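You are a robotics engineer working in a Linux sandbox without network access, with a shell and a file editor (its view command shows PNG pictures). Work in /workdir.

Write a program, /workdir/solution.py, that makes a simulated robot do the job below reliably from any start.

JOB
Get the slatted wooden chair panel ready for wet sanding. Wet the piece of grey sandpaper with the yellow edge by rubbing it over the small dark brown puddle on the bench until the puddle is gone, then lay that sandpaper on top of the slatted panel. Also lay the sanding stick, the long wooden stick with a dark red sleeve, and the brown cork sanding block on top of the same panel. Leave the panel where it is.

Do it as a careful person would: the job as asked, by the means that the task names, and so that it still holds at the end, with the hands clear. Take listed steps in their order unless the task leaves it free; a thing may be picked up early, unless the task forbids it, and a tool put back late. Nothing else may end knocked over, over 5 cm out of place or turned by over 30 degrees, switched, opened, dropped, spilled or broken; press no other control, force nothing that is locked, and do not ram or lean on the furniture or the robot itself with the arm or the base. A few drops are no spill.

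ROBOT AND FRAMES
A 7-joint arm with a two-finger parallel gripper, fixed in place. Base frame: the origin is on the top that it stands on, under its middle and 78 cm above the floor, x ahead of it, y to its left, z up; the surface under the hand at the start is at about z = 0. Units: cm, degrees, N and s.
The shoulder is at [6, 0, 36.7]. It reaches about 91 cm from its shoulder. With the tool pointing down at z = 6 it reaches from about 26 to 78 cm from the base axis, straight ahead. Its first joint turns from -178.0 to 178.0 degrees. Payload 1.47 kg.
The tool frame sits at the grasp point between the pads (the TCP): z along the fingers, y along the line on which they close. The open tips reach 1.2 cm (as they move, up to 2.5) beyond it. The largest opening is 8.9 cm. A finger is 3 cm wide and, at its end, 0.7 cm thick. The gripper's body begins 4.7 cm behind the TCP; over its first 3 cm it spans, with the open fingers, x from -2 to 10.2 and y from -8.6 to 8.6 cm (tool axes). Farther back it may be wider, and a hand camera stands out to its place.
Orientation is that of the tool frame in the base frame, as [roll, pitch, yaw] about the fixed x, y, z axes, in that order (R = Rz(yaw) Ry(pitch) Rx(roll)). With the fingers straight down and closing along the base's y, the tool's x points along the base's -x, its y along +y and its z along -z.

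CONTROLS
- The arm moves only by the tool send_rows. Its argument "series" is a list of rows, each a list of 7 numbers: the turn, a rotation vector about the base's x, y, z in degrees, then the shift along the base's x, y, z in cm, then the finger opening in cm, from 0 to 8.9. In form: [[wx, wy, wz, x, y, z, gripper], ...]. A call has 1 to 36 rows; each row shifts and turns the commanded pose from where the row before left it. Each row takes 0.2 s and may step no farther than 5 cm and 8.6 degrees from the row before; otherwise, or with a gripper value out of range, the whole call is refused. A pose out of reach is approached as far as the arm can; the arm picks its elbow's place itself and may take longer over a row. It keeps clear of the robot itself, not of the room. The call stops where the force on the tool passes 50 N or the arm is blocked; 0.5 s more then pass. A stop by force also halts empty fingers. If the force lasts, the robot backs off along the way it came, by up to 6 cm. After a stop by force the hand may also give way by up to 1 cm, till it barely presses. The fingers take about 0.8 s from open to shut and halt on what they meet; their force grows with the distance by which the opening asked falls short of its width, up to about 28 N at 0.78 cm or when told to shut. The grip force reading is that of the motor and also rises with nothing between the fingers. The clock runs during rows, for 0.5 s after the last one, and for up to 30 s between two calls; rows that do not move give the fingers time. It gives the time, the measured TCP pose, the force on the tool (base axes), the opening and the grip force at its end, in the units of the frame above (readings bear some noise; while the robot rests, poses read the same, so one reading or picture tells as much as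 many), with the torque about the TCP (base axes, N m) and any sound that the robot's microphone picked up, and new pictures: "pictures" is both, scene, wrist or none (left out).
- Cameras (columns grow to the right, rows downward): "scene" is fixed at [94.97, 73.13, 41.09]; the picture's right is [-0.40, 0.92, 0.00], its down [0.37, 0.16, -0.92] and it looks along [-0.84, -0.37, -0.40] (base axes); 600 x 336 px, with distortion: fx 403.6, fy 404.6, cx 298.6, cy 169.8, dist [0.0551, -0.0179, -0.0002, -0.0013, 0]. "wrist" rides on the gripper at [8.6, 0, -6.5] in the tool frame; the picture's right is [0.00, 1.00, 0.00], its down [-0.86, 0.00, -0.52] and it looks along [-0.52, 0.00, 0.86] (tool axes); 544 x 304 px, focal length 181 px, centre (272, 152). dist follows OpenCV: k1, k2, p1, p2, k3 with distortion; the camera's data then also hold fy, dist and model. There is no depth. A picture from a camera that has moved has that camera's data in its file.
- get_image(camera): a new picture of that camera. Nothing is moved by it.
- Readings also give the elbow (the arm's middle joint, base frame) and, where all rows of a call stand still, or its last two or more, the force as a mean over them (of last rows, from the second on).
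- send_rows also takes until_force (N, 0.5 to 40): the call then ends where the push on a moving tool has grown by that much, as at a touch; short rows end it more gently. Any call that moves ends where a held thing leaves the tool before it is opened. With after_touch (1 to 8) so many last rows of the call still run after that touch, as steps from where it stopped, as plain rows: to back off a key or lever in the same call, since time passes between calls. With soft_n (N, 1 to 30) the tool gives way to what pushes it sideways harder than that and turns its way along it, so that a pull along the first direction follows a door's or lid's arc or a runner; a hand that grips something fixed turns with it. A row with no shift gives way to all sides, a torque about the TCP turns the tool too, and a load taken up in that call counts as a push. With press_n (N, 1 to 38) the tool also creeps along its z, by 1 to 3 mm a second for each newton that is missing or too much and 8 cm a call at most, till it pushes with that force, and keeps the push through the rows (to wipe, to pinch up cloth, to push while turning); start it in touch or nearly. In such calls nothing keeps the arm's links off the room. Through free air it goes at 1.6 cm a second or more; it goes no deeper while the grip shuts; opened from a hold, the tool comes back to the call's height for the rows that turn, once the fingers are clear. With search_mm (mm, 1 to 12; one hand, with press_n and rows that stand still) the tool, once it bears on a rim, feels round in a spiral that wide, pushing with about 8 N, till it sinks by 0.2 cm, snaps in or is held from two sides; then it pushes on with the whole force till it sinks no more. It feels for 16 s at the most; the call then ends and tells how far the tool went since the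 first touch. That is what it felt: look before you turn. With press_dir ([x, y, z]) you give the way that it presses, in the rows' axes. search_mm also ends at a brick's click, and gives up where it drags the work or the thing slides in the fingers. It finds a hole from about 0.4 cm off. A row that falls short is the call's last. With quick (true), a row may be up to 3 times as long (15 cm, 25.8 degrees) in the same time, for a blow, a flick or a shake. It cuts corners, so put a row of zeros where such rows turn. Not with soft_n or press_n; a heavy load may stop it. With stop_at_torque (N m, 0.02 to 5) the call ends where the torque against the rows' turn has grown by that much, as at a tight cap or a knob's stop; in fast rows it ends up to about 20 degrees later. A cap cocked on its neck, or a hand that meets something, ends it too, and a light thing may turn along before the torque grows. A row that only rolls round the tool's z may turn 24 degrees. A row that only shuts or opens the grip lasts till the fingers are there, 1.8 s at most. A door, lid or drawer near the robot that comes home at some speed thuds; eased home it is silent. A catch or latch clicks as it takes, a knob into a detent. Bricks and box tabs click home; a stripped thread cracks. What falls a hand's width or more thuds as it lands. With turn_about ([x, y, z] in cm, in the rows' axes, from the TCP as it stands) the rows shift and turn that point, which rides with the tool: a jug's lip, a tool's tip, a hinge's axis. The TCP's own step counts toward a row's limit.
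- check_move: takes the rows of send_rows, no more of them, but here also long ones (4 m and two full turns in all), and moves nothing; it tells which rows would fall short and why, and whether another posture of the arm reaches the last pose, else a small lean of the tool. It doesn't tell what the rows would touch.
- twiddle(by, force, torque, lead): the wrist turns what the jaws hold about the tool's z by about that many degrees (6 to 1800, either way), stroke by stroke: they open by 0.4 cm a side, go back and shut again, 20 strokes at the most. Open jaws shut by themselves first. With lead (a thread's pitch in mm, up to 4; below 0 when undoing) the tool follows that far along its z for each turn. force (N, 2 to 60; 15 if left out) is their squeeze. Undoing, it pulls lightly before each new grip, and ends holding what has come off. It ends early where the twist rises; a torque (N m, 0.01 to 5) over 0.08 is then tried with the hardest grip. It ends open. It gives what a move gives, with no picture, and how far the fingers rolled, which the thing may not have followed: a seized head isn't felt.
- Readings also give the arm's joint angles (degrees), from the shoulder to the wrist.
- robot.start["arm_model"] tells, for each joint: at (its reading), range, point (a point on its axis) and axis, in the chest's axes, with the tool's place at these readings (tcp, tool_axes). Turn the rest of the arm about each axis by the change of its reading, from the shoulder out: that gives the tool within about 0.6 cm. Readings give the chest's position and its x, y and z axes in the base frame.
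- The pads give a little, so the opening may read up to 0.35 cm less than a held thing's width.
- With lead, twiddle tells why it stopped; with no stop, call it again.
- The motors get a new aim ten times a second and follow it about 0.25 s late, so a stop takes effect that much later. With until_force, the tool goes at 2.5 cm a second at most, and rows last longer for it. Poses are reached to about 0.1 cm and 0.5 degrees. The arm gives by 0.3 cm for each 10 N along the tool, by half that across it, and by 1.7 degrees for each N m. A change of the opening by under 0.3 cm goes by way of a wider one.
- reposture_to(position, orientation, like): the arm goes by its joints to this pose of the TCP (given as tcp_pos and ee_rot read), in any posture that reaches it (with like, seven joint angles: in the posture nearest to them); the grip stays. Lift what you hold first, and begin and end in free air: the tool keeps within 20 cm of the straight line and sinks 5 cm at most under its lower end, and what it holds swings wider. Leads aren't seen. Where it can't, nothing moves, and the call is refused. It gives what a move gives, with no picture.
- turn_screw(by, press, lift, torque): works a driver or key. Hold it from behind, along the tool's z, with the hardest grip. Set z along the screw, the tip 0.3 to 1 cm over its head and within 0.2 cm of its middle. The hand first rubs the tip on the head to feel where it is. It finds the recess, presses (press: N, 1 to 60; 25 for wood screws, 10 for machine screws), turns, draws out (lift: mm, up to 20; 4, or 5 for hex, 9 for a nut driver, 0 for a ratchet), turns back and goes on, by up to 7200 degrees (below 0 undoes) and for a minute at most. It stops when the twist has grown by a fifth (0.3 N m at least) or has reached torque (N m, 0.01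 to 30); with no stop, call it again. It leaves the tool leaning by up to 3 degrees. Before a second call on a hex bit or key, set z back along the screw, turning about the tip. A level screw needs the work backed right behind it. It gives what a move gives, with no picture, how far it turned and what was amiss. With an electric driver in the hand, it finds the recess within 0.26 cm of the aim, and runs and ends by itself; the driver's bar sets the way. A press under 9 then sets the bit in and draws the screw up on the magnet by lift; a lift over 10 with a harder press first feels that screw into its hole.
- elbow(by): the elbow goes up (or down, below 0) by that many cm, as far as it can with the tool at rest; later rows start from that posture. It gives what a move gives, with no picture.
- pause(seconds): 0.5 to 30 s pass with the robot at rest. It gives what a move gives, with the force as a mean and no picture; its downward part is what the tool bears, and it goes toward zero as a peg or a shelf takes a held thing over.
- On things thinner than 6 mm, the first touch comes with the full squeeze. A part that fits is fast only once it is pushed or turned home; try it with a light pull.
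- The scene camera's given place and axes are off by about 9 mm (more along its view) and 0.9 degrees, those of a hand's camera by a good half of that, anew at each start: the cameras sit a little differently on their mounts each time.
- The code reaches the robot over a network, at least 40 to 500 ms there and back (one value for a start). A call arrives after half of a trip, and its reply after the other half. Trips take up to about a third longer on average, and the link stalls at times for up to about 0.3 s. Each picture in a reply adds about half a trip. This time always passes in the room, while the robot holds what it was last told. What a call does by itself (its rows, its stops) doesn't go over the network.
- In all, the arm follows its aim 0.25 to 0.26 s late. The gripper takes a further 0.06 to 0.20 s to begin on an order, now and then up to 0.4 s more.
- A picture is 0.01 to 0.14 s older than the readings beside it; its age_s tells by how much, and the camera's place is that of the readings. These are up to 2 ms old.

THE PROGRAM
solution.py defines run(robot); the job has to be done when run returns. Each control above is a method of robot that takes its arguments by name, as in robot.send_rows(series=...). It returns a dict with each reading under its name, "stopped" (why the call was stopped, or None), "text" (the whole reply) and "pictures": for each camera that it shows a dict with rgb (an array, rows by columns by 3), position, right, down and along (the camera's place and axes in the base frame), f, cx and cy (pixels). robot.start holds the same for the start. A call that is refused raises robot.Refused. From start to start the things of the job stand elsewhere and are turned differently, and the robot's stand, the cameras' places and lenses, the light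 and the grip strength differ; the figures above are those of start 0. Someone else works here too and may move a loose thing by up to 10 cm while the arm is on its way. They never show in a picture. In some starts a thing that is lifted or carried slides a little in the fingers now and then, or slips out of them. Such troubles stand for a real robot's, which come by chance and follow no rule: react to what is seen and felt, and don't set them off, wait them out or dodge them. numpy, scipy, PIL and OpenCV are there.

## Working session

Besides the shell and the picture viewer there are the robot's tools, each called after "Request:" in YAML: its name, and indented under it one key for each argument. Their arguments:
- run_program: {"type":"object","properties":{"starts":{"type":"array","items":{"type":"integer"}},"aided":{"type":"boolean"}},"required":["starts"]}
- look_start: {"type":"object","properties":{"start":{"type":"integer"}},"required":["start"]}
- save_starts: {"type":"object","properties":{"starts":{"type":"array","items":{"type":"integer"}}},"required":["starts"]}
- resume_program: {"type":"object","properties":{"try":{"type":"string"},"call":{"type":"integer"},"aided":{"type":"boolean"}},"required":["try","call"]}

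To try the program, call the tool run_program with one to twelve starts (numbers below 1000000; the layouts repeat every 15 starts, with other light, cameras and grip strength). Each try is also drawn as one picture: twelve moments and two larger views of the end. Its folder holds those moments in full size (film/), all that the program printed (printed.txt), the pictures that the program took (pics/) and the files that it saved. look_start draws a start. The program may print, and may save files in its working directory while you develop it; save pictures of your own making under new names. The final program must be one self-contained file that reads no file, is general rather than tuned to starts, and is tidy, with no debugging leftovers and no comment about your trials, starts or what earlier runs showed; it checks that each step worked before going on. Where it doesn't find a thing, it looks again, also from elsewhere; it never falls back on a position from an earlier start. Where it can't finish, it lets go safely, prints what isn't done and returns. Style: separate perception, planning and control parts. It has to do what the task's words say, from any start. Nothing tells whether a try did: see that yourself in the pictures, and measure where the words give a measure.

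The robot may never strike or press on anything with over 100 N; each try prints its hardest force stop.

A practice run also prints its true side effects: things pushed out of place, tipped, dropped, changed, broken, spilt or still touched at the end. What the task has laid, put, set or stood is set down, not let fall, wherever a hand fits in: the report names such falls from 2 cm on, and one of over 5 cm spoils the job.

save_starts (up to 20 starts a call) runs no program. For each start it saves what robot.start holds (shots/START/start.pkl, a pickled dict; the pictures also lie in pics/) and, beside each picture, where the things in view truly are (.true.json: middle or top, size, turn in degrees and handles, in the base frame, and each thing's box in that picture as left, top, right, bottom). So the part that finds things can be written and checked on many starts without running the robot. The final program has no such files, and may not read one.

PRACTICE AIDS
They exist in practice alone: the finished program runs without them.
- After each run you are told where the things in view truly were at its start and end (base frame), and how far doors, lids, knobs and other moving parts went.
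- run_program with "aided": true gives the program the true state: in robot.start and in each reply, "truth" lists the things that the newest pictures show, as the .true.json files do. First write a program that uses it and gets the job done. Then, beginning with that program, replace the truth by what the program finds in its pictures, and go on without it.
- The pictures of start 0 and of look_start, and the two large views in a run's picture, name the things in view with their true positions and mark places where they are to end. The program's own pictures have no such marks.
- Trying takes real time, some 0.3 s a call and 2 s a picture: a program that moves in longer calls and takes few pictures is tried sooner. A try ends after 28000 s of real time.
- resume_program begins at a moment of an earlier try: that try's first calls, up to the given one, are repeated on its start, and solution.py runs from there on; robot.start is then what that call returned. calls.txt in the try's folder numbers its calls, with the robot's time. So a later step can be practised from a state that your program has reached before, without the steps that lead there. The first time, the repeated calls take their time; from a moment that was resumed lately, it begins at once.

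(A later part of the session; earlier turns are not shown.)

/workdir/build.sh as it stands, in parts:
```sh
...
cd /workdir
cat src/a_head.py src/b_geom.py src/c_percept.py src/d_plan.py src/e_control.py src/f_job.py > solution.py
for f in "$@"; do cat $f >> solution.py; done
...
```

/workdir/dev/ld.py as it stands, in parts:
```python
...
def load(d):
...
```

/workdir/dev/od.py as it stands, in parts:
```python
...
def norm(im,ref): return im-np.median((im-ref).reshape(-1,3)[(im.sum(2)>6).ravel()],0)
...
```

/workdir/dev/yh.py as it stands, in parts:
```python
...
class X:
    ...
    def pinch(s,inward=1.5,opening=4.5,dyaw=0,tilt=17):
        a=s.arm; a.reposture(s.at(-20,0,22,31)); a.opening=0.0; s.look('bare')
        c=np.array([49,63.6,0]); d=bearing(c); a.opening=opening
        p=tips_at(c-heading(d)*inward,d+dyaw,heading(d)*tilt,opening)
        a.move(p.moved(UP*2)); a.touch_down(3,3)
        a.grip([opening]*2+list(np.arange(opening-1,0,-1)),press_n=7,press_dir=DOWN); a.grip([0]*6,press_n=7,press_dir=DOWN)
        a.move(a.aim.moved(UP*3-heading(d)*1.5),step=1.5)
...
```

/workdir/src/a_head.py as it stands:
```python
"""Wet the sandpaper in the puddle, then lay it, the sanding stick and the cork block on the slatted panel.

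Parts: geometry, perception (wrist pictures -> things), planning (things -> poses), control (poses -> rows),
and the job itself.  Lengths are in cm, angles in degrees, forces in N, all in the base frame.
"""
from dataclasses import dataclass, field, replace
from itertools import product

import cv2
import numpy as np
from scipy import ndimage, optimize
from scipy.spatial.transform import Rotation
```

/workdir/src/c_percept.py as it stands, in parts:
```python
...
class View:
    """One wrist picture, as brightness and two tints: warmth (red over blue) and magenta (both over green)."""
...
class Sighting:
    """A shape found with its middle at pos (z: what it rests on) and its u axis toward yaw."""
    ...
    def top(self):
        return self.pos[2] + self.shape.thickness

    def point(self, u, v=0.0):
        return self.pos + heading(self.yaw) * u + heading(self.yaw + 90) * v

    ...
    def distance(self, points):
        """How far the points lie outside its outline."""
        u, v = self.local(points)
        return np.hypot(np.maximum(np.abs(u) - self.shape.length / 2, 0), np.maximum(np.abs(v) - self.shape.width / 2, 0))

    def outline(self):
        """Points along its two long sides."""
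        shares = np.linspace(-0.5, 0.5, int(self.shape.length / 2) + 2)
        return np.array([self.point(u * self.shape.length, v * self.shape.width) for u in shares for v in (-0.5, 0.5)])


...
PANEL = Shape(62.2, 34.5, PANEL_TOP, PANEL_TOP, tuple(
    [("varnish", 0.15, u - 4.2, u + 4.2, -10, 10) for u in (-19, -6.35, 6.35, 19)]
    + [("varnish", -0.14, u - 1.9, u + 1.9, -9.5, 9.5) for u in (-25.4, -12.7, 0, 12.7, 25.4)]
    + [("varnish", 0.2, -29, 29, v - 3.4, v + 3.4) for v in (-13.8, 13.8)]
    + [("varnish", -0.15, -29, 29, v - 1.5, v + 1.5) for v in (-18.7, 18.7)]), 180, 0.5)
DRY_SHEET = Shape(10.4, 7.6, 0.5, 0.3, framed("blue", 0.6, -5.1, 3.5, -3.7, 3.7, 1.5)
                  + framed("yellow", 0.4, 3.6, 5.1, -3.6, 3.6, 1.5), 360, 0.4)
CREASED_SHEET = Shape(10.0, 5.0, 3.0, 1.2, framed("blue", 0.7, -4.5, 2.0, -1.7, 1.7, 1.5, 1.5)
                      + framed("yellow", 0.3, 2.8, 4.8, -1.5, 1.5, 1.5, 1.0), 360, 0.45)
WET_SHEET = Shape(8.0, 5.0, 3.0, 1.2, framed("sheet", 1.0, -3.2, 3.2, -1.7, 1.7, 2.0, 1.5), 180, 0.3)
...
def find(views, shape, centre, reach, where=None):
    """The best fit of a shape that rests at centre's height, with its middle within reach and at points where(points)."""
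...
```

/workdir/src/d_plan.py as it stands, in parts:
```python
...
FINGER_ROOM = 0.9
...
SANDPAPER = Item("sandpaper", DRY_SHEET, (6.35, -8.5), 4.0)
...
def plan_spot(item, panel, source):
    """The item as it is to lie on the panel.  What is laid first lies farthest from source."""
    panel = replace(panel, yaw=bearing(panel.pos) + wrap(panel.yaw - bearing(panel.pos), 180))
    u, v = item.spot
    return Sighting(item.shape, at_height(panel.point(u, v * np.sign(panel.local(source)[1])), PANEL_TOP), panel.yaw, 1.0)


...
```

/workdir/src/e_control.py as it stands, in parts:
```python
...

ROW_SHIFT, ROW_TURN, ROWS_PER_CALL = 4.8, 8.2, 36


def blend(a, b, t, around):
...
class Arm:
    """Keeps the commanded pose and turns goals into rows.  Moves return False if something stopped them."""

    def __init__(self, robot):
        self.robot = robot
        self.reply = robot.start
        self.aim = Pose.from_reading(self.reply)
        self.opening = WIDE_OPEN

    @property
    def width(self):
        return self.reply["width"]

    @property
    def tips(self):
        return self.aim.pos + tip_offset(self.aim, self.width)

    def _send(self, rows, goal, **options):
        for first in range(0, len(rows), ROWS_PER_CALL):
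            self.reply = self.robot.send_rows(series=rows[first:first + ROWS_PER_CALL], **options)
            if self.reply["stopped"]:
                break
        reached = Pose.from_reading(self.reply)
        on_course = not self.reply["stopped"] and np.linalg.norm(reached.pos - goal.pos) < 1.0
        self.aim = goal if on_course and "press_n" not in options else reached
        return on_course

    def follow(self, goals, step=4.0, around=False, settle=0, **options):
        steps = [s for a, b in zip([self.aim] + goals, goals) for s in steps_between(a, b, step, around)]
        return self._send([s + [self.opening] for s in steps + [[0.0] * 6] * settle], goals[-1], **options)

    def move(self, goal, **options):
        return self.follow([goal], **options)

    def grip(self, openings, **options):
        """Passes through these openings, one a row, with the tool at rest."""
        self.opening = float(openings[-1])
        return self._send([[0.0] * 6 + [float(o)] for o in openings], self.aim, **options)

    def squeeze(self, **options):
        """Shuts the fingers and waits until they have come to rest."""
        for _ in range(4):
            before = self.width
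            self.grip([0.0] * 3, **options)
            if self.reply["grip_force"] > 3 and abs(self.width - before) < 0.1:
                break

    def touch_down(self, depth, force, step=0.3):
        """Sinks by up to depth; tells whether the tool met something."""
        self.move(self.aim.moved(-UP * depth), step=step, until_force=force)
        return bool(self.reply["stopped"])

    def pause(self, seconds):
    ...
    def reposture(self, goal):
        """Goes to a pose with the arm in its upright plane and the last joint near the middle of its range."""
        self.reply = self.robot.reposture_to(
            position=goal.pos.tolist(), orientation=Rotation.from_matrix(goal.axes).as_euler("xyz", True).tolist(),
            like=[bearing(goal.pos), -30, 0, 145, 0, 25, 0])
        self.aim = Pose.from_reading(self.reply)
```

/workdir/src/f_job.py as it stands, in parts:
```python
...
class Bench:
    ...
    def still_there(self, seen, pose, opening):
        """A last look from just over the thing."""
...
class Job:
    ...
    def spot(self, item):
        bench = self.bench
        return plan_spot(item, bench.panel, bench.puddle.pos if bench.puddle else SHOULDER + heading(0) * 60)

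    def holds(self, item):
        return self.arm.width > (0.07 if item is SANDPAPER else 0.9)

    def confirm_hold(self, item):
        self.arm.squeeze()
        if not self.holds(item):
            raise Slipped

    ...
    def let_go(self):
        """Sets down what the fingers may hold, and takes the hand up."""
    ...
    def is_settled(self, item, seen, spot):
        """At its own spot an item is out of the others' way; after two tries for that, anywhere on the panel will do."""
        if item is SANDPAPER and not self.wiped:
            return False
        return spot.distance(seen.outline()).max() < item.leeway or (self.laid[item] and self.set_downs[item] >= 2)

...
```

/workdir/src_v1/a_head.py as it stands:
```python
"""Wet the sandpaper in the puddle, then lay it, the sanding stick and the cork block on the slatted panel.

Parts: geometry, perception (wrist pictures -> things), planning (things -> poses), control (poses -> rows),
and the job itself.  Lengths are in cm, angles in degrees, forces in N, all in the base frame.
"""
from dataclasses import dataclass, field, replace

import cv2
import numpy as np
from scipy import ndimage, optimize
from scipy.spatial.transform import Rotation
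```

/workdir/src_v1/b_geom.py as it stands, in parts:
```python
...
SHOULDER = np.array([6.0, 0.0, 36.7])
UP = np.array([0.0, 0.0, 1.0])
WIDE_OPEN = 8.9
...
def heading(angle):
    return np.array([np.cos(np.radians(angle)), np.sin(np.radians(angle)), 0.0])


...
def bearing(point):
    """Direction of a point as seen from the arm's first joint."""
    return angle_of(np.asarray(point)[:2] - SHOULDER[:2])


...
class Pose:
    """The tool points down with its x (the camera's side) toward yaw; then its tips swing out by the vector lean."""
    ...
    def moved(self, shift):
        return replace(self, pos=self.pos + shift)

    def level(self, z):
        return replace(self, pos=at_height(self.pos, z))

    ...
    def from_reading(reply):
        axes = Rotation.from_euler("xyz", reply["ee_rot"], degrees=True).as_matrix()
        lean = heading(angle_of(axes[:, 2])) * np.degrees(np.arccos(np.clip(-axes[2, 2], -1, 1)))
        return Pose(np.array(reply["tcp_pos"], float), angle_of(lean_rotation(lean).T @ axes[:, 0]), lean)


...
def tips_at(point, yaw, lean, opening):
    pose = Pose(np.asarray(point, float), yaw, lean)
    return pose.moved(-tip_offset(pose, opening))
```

```bash
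cd /workdir && cat src/f_job.py; cat dev/hook.py dev/dropsheet.py
```

```text
# --------------------------------------------------------------------------------------------------------- job

DOWN = [0, 0, -1]
LOOSE_OPENING = 1.0
SHEET_HANG, CARRY_LIFT = 3.8, 1.7
FEW_DROPS, MOST_LIQUID_LEFT = 0.07, 0.15
ATTEMPTS = 14


class Unfinished(Exception):
    """A step cannot be done."""


class Missed(Exception):
    """The thing did not come into the fingers."""


class Slipped(Exception):
    """The thing has left the fingers."""


class Bench:
    """Takes the hand camera round and keeps track of where things are."""

    def __init__(self, arm):
        self.arm = arm
        self.camera = HandCamera()
        self.panel = self.puddle = self.bare_view = None
        self.survey_views = []
        self.seen, self.surveyed = {}, {}
        self.sheet_shapes = [DRY_SHEET]

    def picture(self, with_sheet=False):
        return View(self.arm.reply["pictures"]["wrist"], self.camera, self.arm.width, with_sheet)

    def look(self, pose, opening=WIDE_OPEN):
        """Takes the empty hand to pose, rising first if it is low, and takes a picture there."""
        arm = self.arm
        if arm.aim.pos[2] < 11.0:
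            arm.move(arm.aim.level(13.0))
        arm.opening = opening
        arm.move(pose, around=True, settle=1)
        arm.grip([opening], pictures="wrist")
        return self.picture()

    def obstacles(self, item, above=-1.0):
        """All known things but this item whose tops are above that height."""
        things = [self.panel] + [seen for other, seen in self.seen.items() if other is not item]
        return [seen for seen in things if seen.top > above]

    def search(self, item, views, centre=SHOULDER, reach=92):
        """Notes where the views show the item, if they do."""
        for shape in self.sheet_shapes if item is SANDPAPER else [item.shape]:
            seen = find_loose(views, shape, centre, reach, self.panel)
            if seen:
                self.seen[item] = seen
                return seen
        return None

    def survey(self):
        start_view = self.picture()
        self.arm.reposture(survey_pose(float(np.clip(bearing(self.arm.aim.pos), -50, 90))))
        for poses in (FIRST_SURVEY, WIDE_SURVEY):
            self.survey_views += [(pose, self.look(pose)) for pose in poses]
            views = [view for _, view in self.survey_views]
            self.camera.bench_tint = bench_tint(views)
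            self.panel = find(views, PANEL, at_height(SHOULDER, 0), 75)
            if self.panel:
                break
        else:
            raise Unfinished("the panel was not found")
        self.camera.mount = fit_mount(views + [start_view], self.panel)
        self.panel = find(views, PANEL, self.panel.pos, 3) or self.panel
        for item in ITEMS:
            self.search(item, views)
        self.surveyed = dict(self.seen)

    def refit_panel(self):
        self.panel = find([self.look(view_pose(self.panel.pos, 42))], PANEL, self.panel.pos, 11) or self.panel

    def locate(self, item):
        """Where the item is now, seen from straight above; if it is not where it was, it is sought from elsewhere."""
        if item is SANDPAPER and WET_SHEET in self.sheet_shapes:
            return self.locate_wet_sheet()
        for lost in (item not in self.seen, True):
            if lost and not self.search(item, [self.look(pose) for pose in WIDE_SURVEY]):
                continue
            for height, aside in ((28, 0), (30, 0), (36, -8), (32, 8)):
                guess = self.seen[item].pos
                seen = self.search(item, [self.look(view_pose(guess, height + guess[2], aside))], guess, 20)
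                if seen and gap(seen.pos, guess) < 5:
                    return seen
        raise Unfinished(f"the {item.name} was not found")

    def moved_since_survey(self, view):
        """The stick and the block, if the view shows them elsewhere than the survey did."""
        moved = []
        for item, then in self.surveyed.items():
            if item is not SANDPAPER:
                now = self.search(item, [view], self.seen[item].pos, 10) or self.seen[item]
                moved += [now] if then.distance(now.outline()).max() > 1.5 else []
        return moved

    def locate_wet_sheet(self):
        """Wet, the sheet has the colour of the bench, so it is sought as a change since the survey."""
        guess = self.seen[SANDPAPER].pos
        around = grid(guess, 8, 2, guess[2])
        ranked = sorted(self.survey_views, key=lambda pair: -np.mean(pair[1].weight(around) ** 0.25))
        for reach, (pose, earlier) in zip((9, 9, 20, 20, 35), ranked[:2] + ranked):
            view = self.look(pose)
            change = Change(earlier, view, self.panel)
            seen = find_loose([change], WET_SHEET, guess, reach, self.panel, self.moved_since_survey(view))
            if seen:
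                self.seen[SANDPAPER] = seen
                return seen
        raise Unfinished("the wet sandpaper was not found")

    def still_there(self, seen, pose, opening):
        """A last look from just over the thing."""
        view = self.look(pose, opening)
        if seen.shape in (CREASED_SHEET, WET_SHEET):
            return True
        now = find([view], seen.shape, seen.pos, 4)
        if now is None:
            return False
        along, across = seen.local(now.pos)
        return abs(along) < 2.0 and abs(across) < 0.8 and abs(wrap(now.yaw - seen.yaw, 180)) < 12

    def find_puddle(self):
        """The puddle shines from some sides, so the view in which it is darkest is kept."""
        guess, reach = self.locate(SANDPAPER).pos, 35
        for height, aside in ((30, 0), (24, 0), (24, -7), (24, 7), (40, 15), (40, -15), (30, 0), (24, 0)):
            view = self.look(view_pose(guess, height, aside))
            seen = find([view], PUDDLE, at_height(guess, 0), reach, lambda points: self.panel.distance(points) > 2)
            if seen and gap(seen.pos, guess) < 4 and (self.puddle is None or seen.score > self.puddle.score):
                self.puddle, self.bare_view = seen, view
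                if seen.score > 0.75:
                    break
            if seen:
                guess, reach = seen.pos, 6
        if self.puddle is None:
            raise Unfinished("the puddle was not found")


class Job:
    def __init__(self, robot):
        self.arm = Arm(robot)
        self.bench = Bench(self.arm)
        self.refused = robot.Refused
        self.liquid, self.wiped = 1.0, False
        self.laid, self.set_downs = dict.fromkeys(ITEMS, False), dict.fromkeys(ITEMS, 0)

    def spot(self, item):
        bench = self.bench
        return plan_spot(item, bench.panel, bench.puddle.pos if bench.puddle else SHOULDER + heading(0) * 60)

    def holds(self, item):
        return self.arm.width > (0.07 if item is SANDPAPER else 0.9)

    def confirm_hold(self, item):
        self.arm.squeeze()
        if not self.holds(item):
            raise Slipped

    def carry(self, item, goals, **options):
        """Follows the goals with the item in hand.  If something stops the arm, the item is put down there."""
        if not self.arm.follow(goals, **options):
            self.confirm_hold(item)
            self.let_go()
            raise Slipped
        if not self.holds(item):
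            raise Slipped

    def let_go(self):
        """Sets down what the fingers may hold, and takes the hand up."""
        arm = self.arm
        if arm.opening < 1.5:
            if arm.width > 0.07:
                arm.touch_down(max(arm.tips[2], 0) + 0.5, 2.5)
            arm.grip([arm.width + 0.5] + [min(max(arm.width + 1.6, 4.0), WIDE_OPEN)] * 2)
        arm.move(arm.aim.moved(UP * 5), step=1.5)

    # Sandpaper

    def pinch_sheet(self, sheet, misses):
        """Presses two fingertips on the sheet and draws them together, so that a fold rises between them."""
        arm = self.arm
        opening = 4.5 + 0.5 * min(misses, 2)
        pinch = plan_pinch(sheet, opening, misses)
        if pinch is None:
            raise Unfinished("the sandpaper is out of reach")
        if not self.bench.still_there(sheet, pinch.moved(UP * 7 - heading(pinch.yaw) * 4), opening):
            raise Missed
        arm.move(pinch.moved(UP * 3.5))
        if not arm.touch_down(4.5, 3):
            raise Missed
        press = dict(press_n=7 + 2 * min(misses, 3), press_dir=DOWN)
        arm.grip([opening] * 2 + list(np.arange(opening - 1, 0, -1)), **press)
        arm.squeeze(**press)
        self.bench.sheet_shapes.append(CREASED_SHEET)
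        if arm.width > 1.5:
            arm.grip([opening] * 2)
            raise Missed
        arm.move(arm.aim.moved(UP * 3 - heading(pinch.yaw) * 1.5), step=1.5)
        if not self.holds(SANDPAPER):
            raise Missed
        return pinch

    def lower_sheet(self, pinch, point, height):
        """Carries the pinched sheet at that height and sets it down on point, as flat as it lay when it was taken."""
        arm = self.arm
        yaw = bearing(point)
        down = tips_at(point, yaw, heading(yaw) * np.linalg.norm(pinch.lean), 0)
        level = down.pos[2] - point[2] + height
        self.carry(SANDPAPER, [arm.aim.level(level), down.level(level), down.moved(UP * 1.5)], step=3.0)
        arm.touch_down(2.2 + point[2], 1.5)
        self.confirm_hold(SANDPAPER)

    def draw_sheet(self, start, end):
        """A slow stroke with the fold loose between the fingers, since a squeezed sheet takes up less."""
        arm = self.arm
        low = arm.aim.moved(UP * 0.2)
        start, end = (low.moved(at_height(point - arm.tips, 0)) for point in (start, end))
        arm.grip([LOOSE_OPENING] * 2)
        arm.move(low)
        arm.pause(3)
        arm.move(start, step=0.35)
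        arm.move(end, step=0.12)
        arm.move(arm.aim.moved(-UP * 0.15))
        self.confirm_hold(SANDPAPER)

    def wipe_puddle(self, pinch):
        """Rubs the puddle and draws the sheet off it, then goes over what is left for as long as that helps."""
        arm, bench = self.arm, self.bench
        site, obstacles = bench.puddle.pos, bench.obstacles(SANDPAPER)
        side = free_side(site, bearing(site), obstacles)
        self.lower_sheet(pinch, site, max(arm.tips[2], 3.0))
        bench.sheet_shapes = [WET_SHEET]
        self.carry(SANDPAPER, rub_strokes(arm.aim, 2.5), step=0.8, press_n=2, press_dir=DOWN)
        self.draw_sheet(run_up(site, side, 5, obstacles), site + side * 10)
        for passes_left in range(4, -1, -1):
            lifted = arm.aim.moved(UP * 4)
            beside = lifted.moved(at_height(site - arm.tips, 0) + side * 11 - heading(lifted.yaw) * 2)
            self.carry(SANDPAPER, [lifted, beside], step=2.0, settle=1, pictures="wrist")
            before = self.liquid
            self.liquid, rest = liquid_left(bench.bare_view, bench.picture(with_sheet=True), site)
            if self.liquid < FEW_DROPS or before - 0.01 < self.liquid < MOST_LIQUID_LEFT or not passes_left:
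                break
            start = run_up(rest, side, 8, obstacles)
            self.lower_sheet(pinch, start, 4.0)
            self.draw_sheet(start, rest + side * 10)
        self.wiped = True

    def bring_sheet(self, sheet, spot, misses):
        arm = self.arm
        pinch = self.pinch_sheet(sheet, misses)
        if not self.wiped:
            self.wipe_puddle(pinch)
        floor = highest_under(replace(sheet, pos=arm.tips), spot.pos, 0, self.bench.obstacles(SANDPAPER))
        self.lower_sheet(pinch, spot.pos, floor + SHEET_HANG)
        arm.grip([1.0, 2.0, 3.0, 4.0, 4.0])
        arm.move(arm.aim.moved(UP * 5), step=1.0)

    # Stick and block

    def draw_clear(self, seen, obstacles):
        """Presses on a thing with shut fingers and draws it away from its neighbour, to make room for a finger."""
        arm = self.arm
        away = free_side(seen.pos, seen.yaw, obstacles)
        top = tips_at(at_height(seen.pos, seen.top), bearing(seen.pos), np.zeros(3), 0)
        self.bench.look(top.moved(UP * 6), 0.0)
        arm.move(top.moved(UP * 2))
        if arm.touch_down(3.0, 3):
            arm.move(arm.aim.moved(away * 3), step=0.4, press_n=6, press_dir=DOWN)

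    def pick(self, item, seen, misses):
        arm, width = self.arm, item.shape.width
        obstacles = self.bench.obstacles(item, above=seen.pos[2] + 1.0)
        grasp, room = plan_grasp(item, seen, obstacles, misses)
        if grasp is None:
            raise Unfinished(f"the {item.name} is out of reach")
        if room < 0.4 and misses % 2:
            self.draw_clear(seen, obstacles)
            raise Missed
        if not self.bench.still_there(seen, grasp.moved(UP * 9), width + 2 * FINGER_ROOM):
            raise Missed
        arm.move(grasp.moved(UP * 4.5))
        if arm.touch_down(4.5, 4, step=0.5):
            arm.move(arm.aim.moved(UP * 0.4))
        arm.squeeze()
        if not self.holds(item) or arm.width > width + 0.7:
            arm.grip([min(max(arm.width, width) + 2 * FINGER_ROOM, WIDE_OPEN)] * 2)
            raise Missed
        return arm.aim

    def bring_tool(self, item, seen, spot, misses):
        arm = self.arm
        grasp = self.pick(item, seen, misses)
        down = plan_set_down(grasp, seen, spot)
        floor = highest_under(seen, spot.pos, down.yaw - grasp.yaw, self.bench.obstacles(item))
        level = down.pos[2] - PANEL_TOP + floor + CARRY_LIFT
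        self.carry(item, [grasp.level(level)], step=1.5)
        self.carry(item, [down.level(level)], step=2.5)
        arm.touch_down(arm.tips[2], 5)
        if not self.holds(item):
            raise Slipped
        arm.grip([arm.width + 0.5] + [item.shape.width + 1.6] * 2)
        arm.move(arm.aim.moved(UP * 5), step=1.5)

    # The whole job

    def is_settled(self, item, seen, spot):
        """At its own spot an item is out of the others' way; after two tries for that, anywhere on the panel will do."""
        if item is SANDPAPER and not self.wiped:
            return False
        return spot.distance(seen.outline()).max() < item.leeway or (self.laid[item] and self.set_downs[item] >= 2)

    def bring(self, item):
        """Looks for the item and takes it to its spot, until a look shows it there.  Tells whether it was handled."""
        bench = self.bench
        if item is SANDPAPER and bench.puddle is None:
            bench.find_puddle()
        misses = 0
        for attempt in range(ATTEMPTS):
            self.laid[item] = False
            seen, spot = bench.locate(item), self.spot(item)
            self.laid[item] = lies_on(bench.panel, seen)
            if self.is_settled(item, seen, spot) or (self.laid[item] and misses >= 2):
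                return attempt > 0
            try:
                if item is SANDPAPER:
                    self.bring_sheet(seen, spot, misses)
                else:
                    self.bring_tool(item, seen, spot, misses)
                bench.seen[item] = spot
                self.set_downs[item] += 1
            except Missed:
                misses += 1
            except Slipped:
                bench.seen[item], misses = replace(seen, pos=at_height(self.arm.tips, 0)), 0
        raise Unfinished(f"the {item.name} could not be brought to its spot")

    def attempt(self, step, *arguments):
        """Runs a step; if it cannot be finished, says why and lets go."""
        try:
            return step(*arguments)
        except (Unfinished, self.refused) as trouble:
            print("Trouble:", trouble)
            self.let_go()
            return None

    def do(self):
        """Goes through the items until a round finds nothing left to handle."""
        self.bench.survey()
        for _ in range(3):
            if not any([self.attempt(self.bring, item) for item in ITEMS]):
                break
            self.bench.refit_panel()

    def not_done(self):
        steps = ["wipe up the puddle"] if self.liquid > MOST_LIQUID_LEFT else []
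        return steps + [f"lay the {item.name} on the panel" for item in ITEMS if not self.laid[item]]


def run(robot):
    job = Job(robot)
    job.attempt(job.do)
    print("Not done: " + "; ".join(job.not_done()) if job.not_done() else "Done.")


import pickle, traceback
_run = run
_SKIP = ('call', '_send', 'follow', 'run', 'do', '<module>', 'attempt', '_run_code', '_run_module_as_main', 'move')
class _Spy:
    def __init__(s, robot):
        s._r = robot; s.start = robot.start; s.Refused = robot.Refused; s.n = 0; s.log = open('log.txt', 'w'); s.shots = []
    def note(s, *a):
        s.log.write('   # ' + ' '.join(map(str, a)) + '\n'); s.log.flush()
    def __getattr__(s, name):
        f = getattr(s._r, name)
        def call(**k):
            r = f(**k); s.n += 1
            who = [fr.name for fr in traceback.extract_stack() if fr.name not in _SKIP][-4:]
            T = ' '.join('%s%s%s' % (t['name'][-5:], t['centre'], ('y%d t%d' % (t['yaw'], t['tilt'])) if 'yaw' in t else '') for t in r.get('truth', []) if t['name'] in ('grey sandpaper', 'sanding stick', 'sanding block')) if r.get('pictures') else ''
            s.log.write('%d t%s %s p%s F%s w%s g%s %s %s %s\n' % (s.n, r.get('time_s'), '/'.join(who), r.get('tcp_pos'), r.get('contact_force'), r.get('width'), r.get('grip_force'), str(r.get('stopped') or '')[8:70], r.get('sound', ''), T)); s.log.flush()
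            if r.get('pictures'): s.shots.append((s.n, who, r['pictures'], r.get('width'), r.get('truth'), r.get('tcp_pos')))
            return r
        return call
def _fmt(r):
    if isinstance(r, Sighting): return 'L%.0f %s y%.0f s%.2f' % (r.shape.length, r.pos.round(1), r.yaw, r.score)
    if isinstance(r, tuple): return ' '.join(_fmt(x) for x in r)
    if isinstance(r, Pose): return 'pose%s y%.0f l%.0f' % (r.pos.round(1), r.yaw, np.linalg.norm(r.lean))
    return str(np.round(r, 3)) if isinstance(r, (float, np.ndarray)) else str(r)
def run(robot):
    spy = _Spy(robot); init = Job.__init__; jobs = []; G = globals(); events = []
    def spy_init(self, r): init(self, r); jobs.append(self)
    Job.__init__ = spy_init
    def traced(f, name):
        def g(*a, **k):
            try: r = f(*a, **k)
            except Exception as e:
                spy.note(name, 'raised', repr(e)); events.append('%s:%s@%d' % (name, type(e).__name__, spy.n)); raise
            if r is not None or name in ('find_loose',): spy.note(name, _fmt(r))
            if name == 'liquid_left': events.append('left%.3f' % r[0])
            return r
        return g
    old = {n: G[n] for n in ('find_loose', 'liquid_left', 'plan_grasp', 'plan_pinch', 'highest_under')}
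    for n in old: G[n] = traced(old[n], n)
    meth = [(c, n, getattr(c, n)) for c, n in ((Job, 'bring_sheet'), (Job, 'bring_tool'), (Bench, 'still_there'))]
    for c, n, f in meth: setattr(c, n, traced(f, n))
    try:
        _run(spy)
        b = jobs[0].bench
        if b.puddle: b.look(view_pose(b.puddle.pos, 24)); b.look(view_pose(b.panel.pos, 42))
    finally:
        Job.__init__ = init; j = jobs[0].bench; G.update(old)
        for c, n, f in meth: setattr(c, n, f)
        print(' '.join(events))
        pickle.dump(dict(shots=spy.shots, start=robot.start['pictures'], mount=j.camera.mount, tint=j.camera.bench_tint,
                         panel=j.panel and (j.panel.pos, j.panel.yaw), puddle=j.puddle and j.puddle.pos, bare=j.bare_view and j.bare_view.picture), open('dump.pkl', 'wb'))

_lower = Job.lower_sheet
DROPS = [0.02, 0.25, 0.3, 0.35]; DRY = [0.3]
def _drop(self, pinch, point, height):
    L = DROPS if point[2] > 1 else DRY
    if L:
        t = L.pop(0); arm = self.arm
        goal = arm.tips + t * (point - arm.tips); yaw = bearing(goal)
        arm.move(tips_at(at_height(goal, height), yaw, heading(yaw) * np.linalg.norm(pinch.lean), 0), step=3)
        arm.grip([3.0] * 5); arm.grip([0.0] * 3)
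        raise Slipped
    return _lower(self, pinch, point, height)
Job.lower_sheet = _drop
```

```bash
cd /workdir && ls runs | tail -15 && grep -n "let_go" -B8 -A8 runs/027_start36/log.txt | cut -c1-200; grep -n "pick" -A3 runs/027_start44/log.txt | cut -c1-220 | tail -40
```

```text
026_start13
026_start5
026_start8
027_start31
027_start32
027_start33
027_start35
027_start36
027_start37
027_start38
027_start39
027_start40
027_start41
027_start42
027_start44
47-40 t128.0 g/bring_sheet/wipe_puddle/draw_sheet p[63.67, 45.56, 2.99] F[0.6, -0.8, 0.6] w0.95 g0.1   
48-41 t134.1 draw_sheet/confirm_hold/squeeze/grip p[63.67, 45.56, 3.01] F[0.4, -0.6, 0.1] w0.19 g6.3   
49-42 t135.4 draw_sheet/confirm_hold/squeeze/grip p[63.67, 45.56, 3.01] F[0.1, 0.3, 1.2] w0.19 g6.0   
50-43 t137.1 g/bring_sheet/wipe_puddle/carry p[62.92, 43.35, 7.02] F[0.2, 0.6, -1.1] w0.19 g6.4   paper[63.1, 44.0, 4.4] stick[41.0, 48.1, 1.4]y100 t0 block[40.3, 21.0, 1.5]y-122 t0
51-   # liquid_left 0.04 [61.2 52.6  0. ]
52-   # highest_under 2.7
53-44 t142.4 g/bring_sheet/lower_sheet/carry p[5.65, 52.99, 6.92] F[-0.3, -0.5, 0.1] w0.18 g6.2   
54-45 t143.7 carry/confirm_hold/squeeze/grip p[5.69, 52.94, 6.92] F[-0.1, -0.9, 0.8] w0.18 g6.7   
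55:46 t145.8 lower_sheet/carry/let_go/touch_down p[5.73, 52.86, 5.65] F[0.1, -0.3, 1.0] w0.22 g5.9 in row 6: the force on the tool changed by as much as was aske  
56:47 t147.7 lower_sheet/carry/let_go/grip p[5.78, 52.77, 5.68] F[0.6, -0.5, -0.2] w3.95 g0.1   
57:48 t149.2 bring_sheet/lower_sheet/carry/let_go p[5.83, 52.74, 10.65] F[-0.5, -0.1, -0.5] w3.95 g0.1   
58-   # bring_sheet raised Slipped()
59-49 t150.1 bring/locate/locate_wet_sheet/look p[5.68, 52.79, 12.92] F[-0.9, 0.3, -0.1] w3.95 g0.1   
60-50 t152.4 bring/locate/locate_wet_sheet/look p[6.03, 41.92, 38.07] F[-1.3, 0.4, 0.4] w8.89 g0.1   
61-51 t153.3 locate/locate_wet_sheet/look/grip p[6.1, 41.94, 38.12] F[1.0, -0.6, -0.3] w8.89 g0.1   paper[5.4, 53.4, 3.3] stick[41.0, 48.1, 1.4]y100 t0 block[40.3, 21.0, 1.5]y-122 t0
62-   # find_loose L37 [40.8 48.5  0. ] y99 s0.81
63-   # find_loose None
64-   # find_loose L8 [ 4.9 54.2  2.7] y79 s0.92
65-52 t158.2 bring/locate/look p[36.12, 41.86, 17.84] F[-1.0, 0.2, 0.2] w8.89 g0.0   
68:54 t167.8 pick/g/still_there/look p[45.06, 52.24, 11.96] F[-0.3, -0.6, -0.3] w4.54 g0.1   
69-55 t168.8 g/still_there/look/grip p[45.05, 52.23, 11.97] F[0.5, -0.3, 0.3] w4.54 g0.0   paper[5.8, 53.8, 3.6] stick[44.7, 54.5, 1.4]y-87 t0 block[43.6, 25.6, 1.5]y-156 t0
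70-   # still_there True
71:56 t171.1 bring/g/bring_tool/pick p[45.05, 52.32, 7.36] F[0.2, 0.7, 0.4] w4.6 g0.1   
72:57 t173.7 g/bring_tool/pick/touch_down p[45.08, 52.28, 2.94] F[1.1, -0.6, -0.7] w4.6 g0.1   
73:58 t175.4 bring_tool/pick/squeeze/grip p[45.02, 52.25, 2.9] F[-0.3, -0.1, 0.1] w2.86 g28.0   
74:59 t176.8 bring_tool/pick/squeeze/grip p[45.03, 52.25, 2.9] F[-1.0, 0.9, -0.4] w2.86 g27.8   
75-   # highest_under 2.7
76-60 t178.2 bring/g/bring_tool/carry p[44.93, 52.2, 7.35] F[0.0, 0.3, -0.5] w2.86 g27.8   
77-61 t181.4 bring/g/bring_tool/carry p[17.01, 43.89, 7.23] F[0.3, 0.4, -0.3] w2.86 g27.9   
--
89:70 t198.6 pick/g/still_there/look p[43.21, 25.64, 11.38] F[-0.4, 1.1, 1.3] w7.97 g0.1   
90-71 t199.6 g/still_there/look/grip p[43.21, 25.63, 11.41] F[0.5, 0.4, 0.1] w7.97 g0.0   paper[5.8, 53.8, 3.6] stick[17.0, 46.0, 4.1]y-89 t0 block[43.6, 25.6, 1.5]y-156 t0
91-   # still_there True
92:72 t201.0 bring/g/bring_tool/pick p[43.4, 25.72, 6.88] F[0.7, -0.4, -0.6] w7.97 g0.1   
93:73 t203.2 g/bring_tool/pick/touch_down p[43.51, 25.62, 4.54] F[-0.8, -0.2, 0.5] w7.97 g0.4 in row 7: the force on the tool changed by as much as was aske  
94:74 t204.1 bring/g/bring_tool/pick p[43.45, 25.68, 4.85] F[0.1, -0.6, 1.0] w7.97 g0.0   
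95:75 t206.9 bring_tool/pick/squeeze/grip p[43.7, 25.78, 5.44] F[0.7, -1.7, 8.7] w0.0 g22.2   
96:76 t208.3 bring_tool/pick/squeeze/grip p[43.7, 25.78, 5.44] F[-0.3, -0.6, 9.8] w0.0 g22.3   
97:77 t210.9 g/bring_tool/pick/grip p[43.69, 25.75, 5.4] F[0.5, 0.1, 0.6] w8.06 g0.0   
98-   # bring_tool raised Missed()
99-78 t212.2 bring/locate/look p[43.43, 25.7, 13.08] F[0.3, 0.4, -0.3] w8.06 g0.1   
100-79 t213.8 bring/locate/look p[40.47, 23.87, 19.15] F[-0.3, -0.6, -0.8] w8.9 g0.0   
--
107:83 t219.5 pick/g/still_there/look p[50.2, 29.13, 11.46] F[0.1, -0.6, 1.1] w7.99 g0.1   
108-84 t220.5 g/still_there/look/grip p[50.21, 29.14, 11.49] F[0.0, 0.8, 0.1] w7.99 g0.1   paper[5.8, 53.8, 3.6] stick[17.0, 46.0, 4.1]y-89 t0 block[49.3, 28.6, 1.5]y-158 t0
109-   # still_there True
110:85 t222.1 bring/g/bring_tool/pick p[50.3, 29.12, 7.0] F[0.4, 0.5, -0.7] w7.99 g0.1   
111:86 t224.6 g/bring_tool/pick/touch_down p[50.15, 29.26, 2.55] F[-0.8, -0.6, -0.8] w7.99 g0.0   
112:87 t226.6 bring_tool/pick/squeeze/grip p[50.14, 29.26, 2.58] F[-0.7, -0.2, 1.2] w6.26 g28.0   
113:88 t228.0 bring_tool/pick/squeeze/grip p[50.14, 29.26, 2.58] F[0.4, 0.8, 0.0] w6.26 g27.8   
114-   # highest_under 2.7
115-89 t229.4 bring/g/bring_tool/carry p[50.3, 29.08, 6.86] F[-0.4, 0.9, 0.0] w6.26 g27.8   
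116-90 t232.6 bring/g/bring_tool/carry p[25.07, 41.22, 6.96] F[0.2, -0.1, -0.3] w6.26 g27.5   
```

```bash
cd /workdir && ls runs/027_start36; sed -n 36,50p runs/027_start36/calls.txt | cut -c1-400; sed -n 36,54p runs/027_start36/log.txt | cut -c1-200
```

```text
calls.txt
dump.pkl
film
film.png
log.txt
pics
printed.txt
solution.py
36 107.0 s send_rows
37 114.9 s send_rows
38 122.8 s send_rows
39 127.1 s send_rows
40 128.0 s send_rows
41 134.1 s send_rows
42 135.4 s send_rows
43 137.1 s send_rows
44 142.4 s send_rows
45 143.7 s send_rows
46 145.8 s send_rows
47 147.7 s send_rows
48 149.2 s send_rows
49 150.1 s send_rows
50 152.4 s send_rows
29 t80.3 bring_sheet/wipe_puddle/lower_sheet/touch_down p[57.02, 51.83, 2.97] F[-0.8, 0.1, 0.8] w0.17 g22.0 in row 4: the force on the tool changed by as much as was aske  
30 t81.6 lower_sheet/confirm_hold/squeeze/grip p[57.05, 51.73, 3.0] F[0.2, -0.6, 1.4] w0.17 g21.9   
31 t89.3 g/bring_sheet/wipe_puddle/carry p[57.04, 51.67, 2.94] F[0.6, -0.5, 2.0] w0.17 g21.3   
32 t90.7 bring_sheet/wipe_puddle/draw_sheet/grip p[56.96, 51.86, 2.97] F[-1.1, 0.1, 2.1] w0.95 g0.1   
33 t91.6 g/bring_sheet/wipe_puddle/draw_sheet p[57.0, 51.76, 3.05] F[-0.4, -0.2, -0.1] w0.99 g0.0   
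34 t95.3 bring_sheet/wipe_puddle/draw_sheet/pause p[57.02, 51.78, 3.09] F[0.3, -0.8, 0.4] w0.99 g0.0   
35 t99.0 g/bring_sheet/wipe_puddle/draw_sheet p[53.66, 55.64, 3.16] F[0.9, -0.1, 0.2] w0.99 g0.0   
36 t107.0 g/bring_sheet/wipe_puddle/draw_sheet p[56.54, 52.79, 3.11] F[-0.5, -0.1, 0.5] w0.99 g0.0   
37 t114.9 g/bring_sheet/wipe_puddle/draw_sheet p[59.33, 49.88, 3.07] F[-0.6, -0.4, 0.5] w0.99 g0.0   
38 t122.8 g/bring_sheet/wipe_puddle/draw_sheet p[62.23, 47.05, 3.04] F[0.1, 0.2, 0.4] w0.99 g0.0   
39 t127.1 g/bring_sheet/wipe_puddle/draw_sheet p[63.67, 45.55, 3.08] F[0.5, 0.7, 0.3] w0.99 g0.1   
40 t128.0 g/bring_sheet/wipe_puddle/draw_sheet p[63.67, 45.56, 2.99] F[0.6, -0.8, 0.6] w0.95 g0.1   
41 t134.1 draw_sheet/confirm_hold/squeeze/grip p[63.67, 45.56, 3.01] F[0.4, -0.6, 0.1] w0.19 g6.3   
42 t135.4 draw_sheet/confirm_hold/squeeze/grip p[63.67, 45.56, 3.01] F[0.1, 0.3, 1.2] w0.19 g6.0   
43 t137.1 g/bring_sheet/wipe_puddle/carry p[62.92, 43.35, 7.02] F[0.2, 0.6, -1.1] w0.19 g6.4   paper[63.1, 44.0, 4.4] stick[41.0, 48.1, 1.4]y100 t0 block[40.3, 21.0, 1.5]y-122 t0
   # liquid_left 0.04 [61.2 52.6  0. ]
   # highest_under 2.7
44 t142.4 g/bring_sheet/lower_sheet/carry p[5.65, 52.99, 6.92] F[-0.3, -0.5, 0.1] w0.18 g6.2   
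45 t143.7 carry/confirm_hold/squeeze/grip p[5.69, 52.94, 6.92] F[-0.1, -0.9, 0.8] w0.18 g6.7   
```

```bash
cd /workdir && cat dev/ld.py; cat > tmp/q.py <<'E'
import pickle,sys
sys.path.insert(0,'/workdir')
exec(open('src/a_head.py').read()+open('src/b_geom.py').read()+open('src/c_percept.py').read()+open('src/d_plan.py').read())
d=pickle.load(open('runs/027_start36/dump.pkl','rb'))
p=Sighting(PANEL,*d['panel'],1)
s=plan_spot(SANDPAPER,p,d['puddle']); print(s.pos, p.pos,p.yaw)
for l in (17,25,30,35): print(l,tips_at(s.pos,bearing(s.pos),heading(bearing(s.pos))*l,0).pos)
E
python3 tmp/q.py; grep -n "plan_pinch" runs/027_start36/log.txt; sed -n 22,36p runs/027_start36/log.txt | cut -c1-200
```

```text
import pickle,sys,numpy as np
exec(''.join(open('/workdir/src/'+f).read() for f in ['a_head.py','b_geom.py','c_percept.py','d_plan.py']),globals())
def load(d):
    D=pickle.load(open('/workdir/runs/'+d+'/dump.pkl','rb'))
    cam=HandCamera(); cam.mount=D['mount']; cam.bench_tint=D['tint']
    V={s[0]:View(s[2]['wrist'],cam,s[3]) for s in D['shots'] if 'wrist' in s[2]}
    T={s[0]:{t['name']:t for t in (s[4] or [])} for s in D['shots']}
    W={s[0]:s[1] for s in D['shots']}
    panel=Sighting(PANEL,D['panel'][0],D['panel'][1],1)
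    return D,cam,V,T,W,panel
[ 6.27294987 51.68416076  2.7       ] [15.   45.65  0.  ] 92.10067636321939
17 [ 6.2767797  52.40935379  5.45842282]
25 [ 6.27471504 52.01840335  5.53250681]
30 [ 6.2734046  51.77026567  5.55085984]
35 [ 6.2720907  51.52147267  5.5475161 ]
25:   # plan_pinch pose[53.4 62.7  2.7] y53 l22
18 t60.0 bring/locate/look p[49.24, 57.38, 17.99] F[0.0, 0.4, -0.1] w8.91 g0.1   
19 t60.9 bring/locate/look/grip p[49.24, 57.36, 17.95] F[-0.1, -0.1, 0.1] w8.91 g0.0   paper[54.0, 63.6, 0.2] stick[41.0, 48.1, 1.4]y100 t0 block[40.3, 21.0, 1.5]y-122 t0
   # find_loose L10 [54.  63.5  0. ] y285 s0.76
   # plan_pinch pose[53.4 62.7  2.7] y53 l22
20 t63.1 pinch_sheet/g/still_there/look p[50.99, 59.73, 9.54] F[0.4, -0.3, 0.7] w4.47 g0.1   
21 t64.0 g/still_there/look/grip p[50.99, 59.72, 9.56] F[0.7, 0.6, 0.8] w4.47 g0.1   paper[54.0, 63.6, 0.2] stick[41.0, 48.1, 1.4]y100 t0 block[40.3, 21.0, 1.5]y-122 t0
   # still_there True
22 t65.4 bring/g/bring_sheet/pinch_sheet p[53.52, 62.86, 6.22] F[0.7, 0.2, 0.2] w4.47 g0.0   
23 t68.8 g/bring_sheet/pinch_sheet/touch_down p[53.52, 62.89, 2.84] F[0.7, -0.5, 0.4] w4.47 g0.2 in row 13: the force on the tool changed by as much as was ask  
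24 t72.3 g/bring_sheet/pinch_sheet/grip p[53.68, 63.1, 2.94] F[0.6, 0.3, 6.6] w0.49 g0.1   
25 t73.8 bring_sheet/pinch_sheet/squeeze/grip p[53.72, 63.08, 2.91] F[-1.1, -1.0, 8.2] w0.17 g22.2   
26 t75.1 bring_sheet/pinch_sheet/squeeze/grip p[53.72, 63.07, 2.92] F[-0.6, 0.1, 6.5] w0.17 g21.8   
27 t76.6 bring/g/bring_sheet/pinch_sheet p[52.66, 61.6, 5.22] F[-1.5, -1.3, -0.7] w0.17 g21.8   
28 t78.7 bring_sheet/wipe_puddle/lower_sheet/carry p[57.03, 51.63, 3.64] F[0.3, -0.4, 0.2] w0.17 g21.6   
29 t80.3 bring_sheet/wipe_puddle/lower_sheet/touch_down p[57.02, 51.83, 2.97] F[-0.8, 0.1, 0.8] w0.17 g22.0 in row 4: the force on the tool changed by as much as was aske  
```

```bash
cd /workdir && cp -r src src_v2 && python3 - <<'E'
import re
p='src/e_control.py'; s=open(p).read()
s=s.replace('''        reached = Pose.from_reading(self.reply)
        on_course = not self.reply["stopped"] and np.linalg.norm(reached.pos - goal.pos) < 1.0
        self.aim = goal if on_course and "press_n" not in options else reached
        return on_course
''','''        reached, stopped = Pose.from_reading(self.reply), bool(self.reply["stopped"])
        astray = stopped or "press_n" in options or np.linalg.norm(reached.pos - goal.pos) > 0.5
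        self.aim = reached if astray else goal
        return not stopped
''')
s=s.replace('''    def grip(self, openings, **options):''','''    def travel(self, goal, opening=WIDE_OPEN):
        """Takes the empty hand to goal, rising first if it is low."""
        if self.aim.pos[2] < SAFE_HEIGHT:
            self.move(self.aim.level(SAFE_HEIGHT + 2))
        self.opening = opening
        self.move(goal, around=True, settle=1)

    def grip(self, openings, **options):''')
s=s.replace('''ROW_SHIFT, ROW_TURN, ROWS_PER_CALL = 4.8, 8.2, 36
''','''ROW_SHIFT, ROW_TURN, ROWS_PER_CALL = 4.8, 8.2, 36
SAFE_HEIGHT = 11.0
''')
s=s.replace('''    @property
    def tips(self):''','''    @property
    def gripping(self):
        return self.reply["grip_force"] > 3

    @property
    def tips(self):''')
s=s.replace('''            if self.reply["grip_force"] > 3 and abs''','''            if self.gripping and abs''')
s=s.replace('''        self.move(self.aim.moved(-UP * depth), step=step, until_force=force)
        return bool(self.reply["stopped"])
''','''        return not self.move(self.aim.moved(-UP * depth), step=step, until_force=force)
''')
s=s.replace('''        self.reply = self.robot.reposture_to(
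            position=goal.pos.tolist(), orientation=Rotation.from_matrix(goal.axes).as_euler("xyz", True).tolist(),
            like=[bearing(goal.pos), -30, 0, 145, 0, 25, 0])
        self.aim = Pose.from_reading(self.reply)
''','''        try:
            self.reply = self.robot.reposture_to(
                position=goal.pos.tolist(), orientation=Rotation.from_matrix(goal.axes).as_euler("xyz", True).tolist(),
                like=[bearing(goal.pos), -30, 0, 145, 0, 25, 0])
            self.aim = Pose.from_reading(self.reply)
        except self.robot.Refused:
            self.travel(goal)
''')
open(p,'w').write(s)

p='src/f_job.py'; s=open(p).read()
s=s.replace('''        self.sheet_shapes = [DRY_SHEET]

    def picture(self, with_sheet=False):
        return View(self.arm.reply["pictures"]["wrist"], self.camera, self.arm.width, with_sheet)

    def look(self, pose, opening=WIDE_OPEN):
        """Takes the empty hand to pose, rising first if it is low, and takes a picture there."""
        arm = self.arm
        if arm.aim.pos[2] < 11.0:
            arm.move(arm.aim.level(13.0))
        arm.opening = opening
        arm.move(pose, around=True, settle=1)
        arm.grip([opening], pictures="wrist")
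        return self.picture()
''','''        self.sheet_creased = self.sheet_wet = False

    def last_view(self, with_sheet=False):
        return View(self.arm.reply["pictures"]["wrist"], self.camera, self.arm.width, with_sheet)

    def look(self, pose=None):
        """A picture with the hand at rest, from pose or from where it is."""
        if pose:
            self.arm.travel(pose)
        self.arm.grip([self.arm.opening], pictures="wrist")
        return self.last_view()
''')
s=s.replace('''        for shape in self.sheet_shapes if item is SANDPAPER else [item.shape]:
''','''        for shape in (item.shape, CREASED_SHEET) if item is SANDPAPER and self.sheet_creased else (item.shape,):
''')
s=s.replace("start_view = self.picture()","start_view = self.last_view()")
s=s.replace("if item is SANDPAPER and WET_SHEET in self.sheet_shapes:","if item is SANDPAPER and self.sheet_wet:")
s=s.replace('''    def still_there(self, seen, pose, opening):
        """A last look from just over the thing."""
        view = self.look(pose, opening)
        if seen.shape in (CREASED_SHEET, WET_SHEET):
            return True
        now = find([view], seen.shape, seen.pos, 4)
''','''    def still_there(self, seen):
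        """A last look from just over the thing."""
        now = find([self.look()], seen.shape, seen.pos, 4)
''')
s=s.replace('''        if not self.arm.follow(goals, **options):
            self.confirm_hold(item)
            self.let_go()
            raise Slipped
        if not self.holds(item):
            raise Slipped
''','''        arrived = self.arm.follow(goals, **options)
        if not (arrived and self.arm.gripping and self.holds(item)):
            self.confirm_hold(item)
        if not arrived:
            self.let_go()
            raise Slipped
''')
s=s.replace('''        if not self.bench.still_there(sheet, pinch.moved(UP * 7 - heading(pinch.yaw) * 4), opening):
            raise Missed
''','''        arm.travel(pinch.moved(UP * 7 - heading(pinch.yaw) * 4), opening)
        if sheet.shape is DRY_SHEET and not self.bench.still_there(sheet):
            raise Missed
''')
s=s.replace("self.bench.sheet_shapes.append(CREASED_SHEET)","self.bench.sheet_creased = True")
s=s.replace("bench.sheet_shapes = [WET_SHEET]","bench.sheet_wet = True")
s=s.replace("bench.picture(with_sheet=True)","bench.last_view(with_sheet=True)")
s=s.replace("self.bench.look(top.moved(UP * 6), 0.0)","arm.travel(top.moved(UP * 6), 0.0)")
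s=s.replace('''        if not self.bench.still_there(seen, grasp.moved(UP * 9), width + 2 * FINGER_ROOM):
            raise Missed
        arm.move(grasp.moved(UP * 4.5))
        if arm.touch_down(4.5, 4, step=0.5):
            arm.move(arm.aim.moved(UP * 0.4))
''','''        arm.travel(grasp.moved(UP * 9), width + 2 * FINGER_ROOM)
        if not self.bench.still_there(seen):
            raise Missed
        arm.move(grasp.moved(UP * 4.5))
        if arm.touch_down(4.5, 4, step=0.5):
            if arm.aim.pos[2] > grasp.pos[2] + 1.0:
                raise Missed
            arm.move(arm.aim.moved(UP * 0.4))
''')
s=s.replace('''    def is_settled(self, item, seen, spot):''','''    def is_settled(self, item, seen, spot, misses):''')
s=s.replace('''        return spot.distance(seen.outline()).max() < item.leeway or (self.laid[item] and self.set_downs[item] >= 2)
''','''        at_spot = spot.distance(seen.outline()).max() < item.leeway
        return self.laid[item] and (at_spot or max(self.set_downs[item], misses) >= 2)
''')
s=s.replace("if self.is_settled(item, seen, spot) or (self.laid[item] and misses >= 2):","if self.is_settled(item, seen, spot, misses):")
s=s.replace('''        return plan_spot(item, bench.panel, bench.puddle.pos if bench.puddle else SHOULDER + heading(0) * 60)
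''','''        return plan_spot(item, bench.panel, bench.puddle.pos if bench.puddle else bench.panel.point(0, 1))
''')
open(p,'w').write(s)
E
diff -r src src_v2 | grep -c '^[<>]'; grep -n "sheet_shapes\|\.picture(" src/*.py dev/hook.py; python3 - <<'E'
import json,glob
for k in range(15):
    f=glob.glob('/workdir/shots/%d/pics/*scene*.true.json'%k)
    if not f: print(k,'none'); continue
    t=json.load(open(f[0])); t=t if isinstance(t,list) else t.get('things',t)
    print(k,' | '.join('%s %s y%s'%(x['name'][-6:],x.get('centre'),x.get('yaw')) for x in t))
E
```

```text
99
0 dpaper [49.0, 63.6, 0.2] yNone |  panel [10.0, 45.8, 1.4] y92.0 |  stick [35.3, 51.8, 1.4] y-82.0 |  block [39.9, 16.6, 1.5] y-8.0
1 dpaper [49.0, 63.6, 0.2] yNone |  panel [10.0, 45.8, 1.4] y92.0 |  stick [36.2, 50.7, 1.4] y-80.0 |  block [39.0, 19.6, 1.5] y-146.0
2 dpaper [54.0, 63.6, 0.2] yNone |  panel [15.0, 45.8, 1.4] y92.0 |  stick [37.9, 56.2, 1.4] y87.0 |  block [41.8, 24.1, 1.5] y117.0
3 dpaper [54.0, 63.6, 0.2] yNone |  panel [15.0, 45.8, 1.4] y92.0 |  stick [40.5, 48.0, 1.4] y93.0 |  block [42.4, 16.9, 1.5] y-100.0
4 dpaper [59.0, 63.6, 0.2] yNone |  panel [20.0, 45.8, 1.4] y92.0 |  stick [46.2, 50.7, 1.4] y-80.0 |  block [49.0, 23.3, 1.5] y-46.0
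5 dpaper [59.0, 63.6, 0.2] yNone |  panel [20.0, 45.8, 1.4] y92.0 |  stick [48.5, 53.3, 1.4] y101.0 |  block [52.9, 24.0, 1.5] y154.0
6 dpaper [54.0, 63.6, 0.2] yNone |  panel [15.0, 45.8, 1.4] y92.0 |  stick [41.0, 48.1, 1.4] y100.0 |  block [40.3, 21.0, 1.5] y-122.0
7 dpaper [49.0, 63.6, 0.2] yNone |  panel [10.0, 45.8, 1.4] y92.0 |  stick [33.6, 50.9, 1.4] y-85.0 |  block [42.7, 24.6, 1.5] y69.0
8 dpaper [62.0, 28.0, 0.2] yNone |  panel [21.7, 43.0, 1.4] y47.0 |  stick [48.5, 28.5, 1.4] y51.0 |  block [24.5, 8.0, 1.5] y-94.0 |  scrap [58.3, -0.4, 0.4] yNone |  scrap [63.6, 0.9, 0.6] yNone
9 dpaper [54.0, 63.6, 0.2] yNone |  panel [15.0, 45.8, 1.4] y92.0 |  stick [41.2, 50.7, 1.4] y-80.0 |  block [38.8, 19.3, 1.5] y96.0
10 dpaper [49.0, 63.6, 0.2] yNone |  panel [10.0, 45.8, 1.4] y92.0 |  stick [32.0, 47.1, 1.4] y-92.0 |  block [43.1, 20.0, 1.5] y-119.0
11 dpaper [49.0, 63.6, 0.2] yNone |  panel [10.0, 45.8, 1.4] y92.0 |  stick [34.7, 51.6, 1.4] y90.0 |  block [41.2, 25.5, 1.5] y-149.0
12 dpaper [54.0, 63.6, 0.2] yNone |  panel [15.0, 45.8, 1.4] y92.0 |  stick [41.2, 50.7, 1.4] y-80.0 |  block [46.0, 21.2, 1.5] y170.0
13 dpaper [54.0, 63.6, 0.2] yNone |  panel [15.0, 45.8, 1.4] y92.0 |  stick [36.2, 32.8, 1.4] y-90.0 |  block [47.7, 20.9, 1.5] y37.0
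14 dpaper [54.0, 63.6, 0.2] yNone |  panel [15.0, 45.8, 1.4] y92.0 |  stick [44.7, 54.5, 1.4] y-87.0 |  block [43.6, 25.6, 1.5] y-156.0
```

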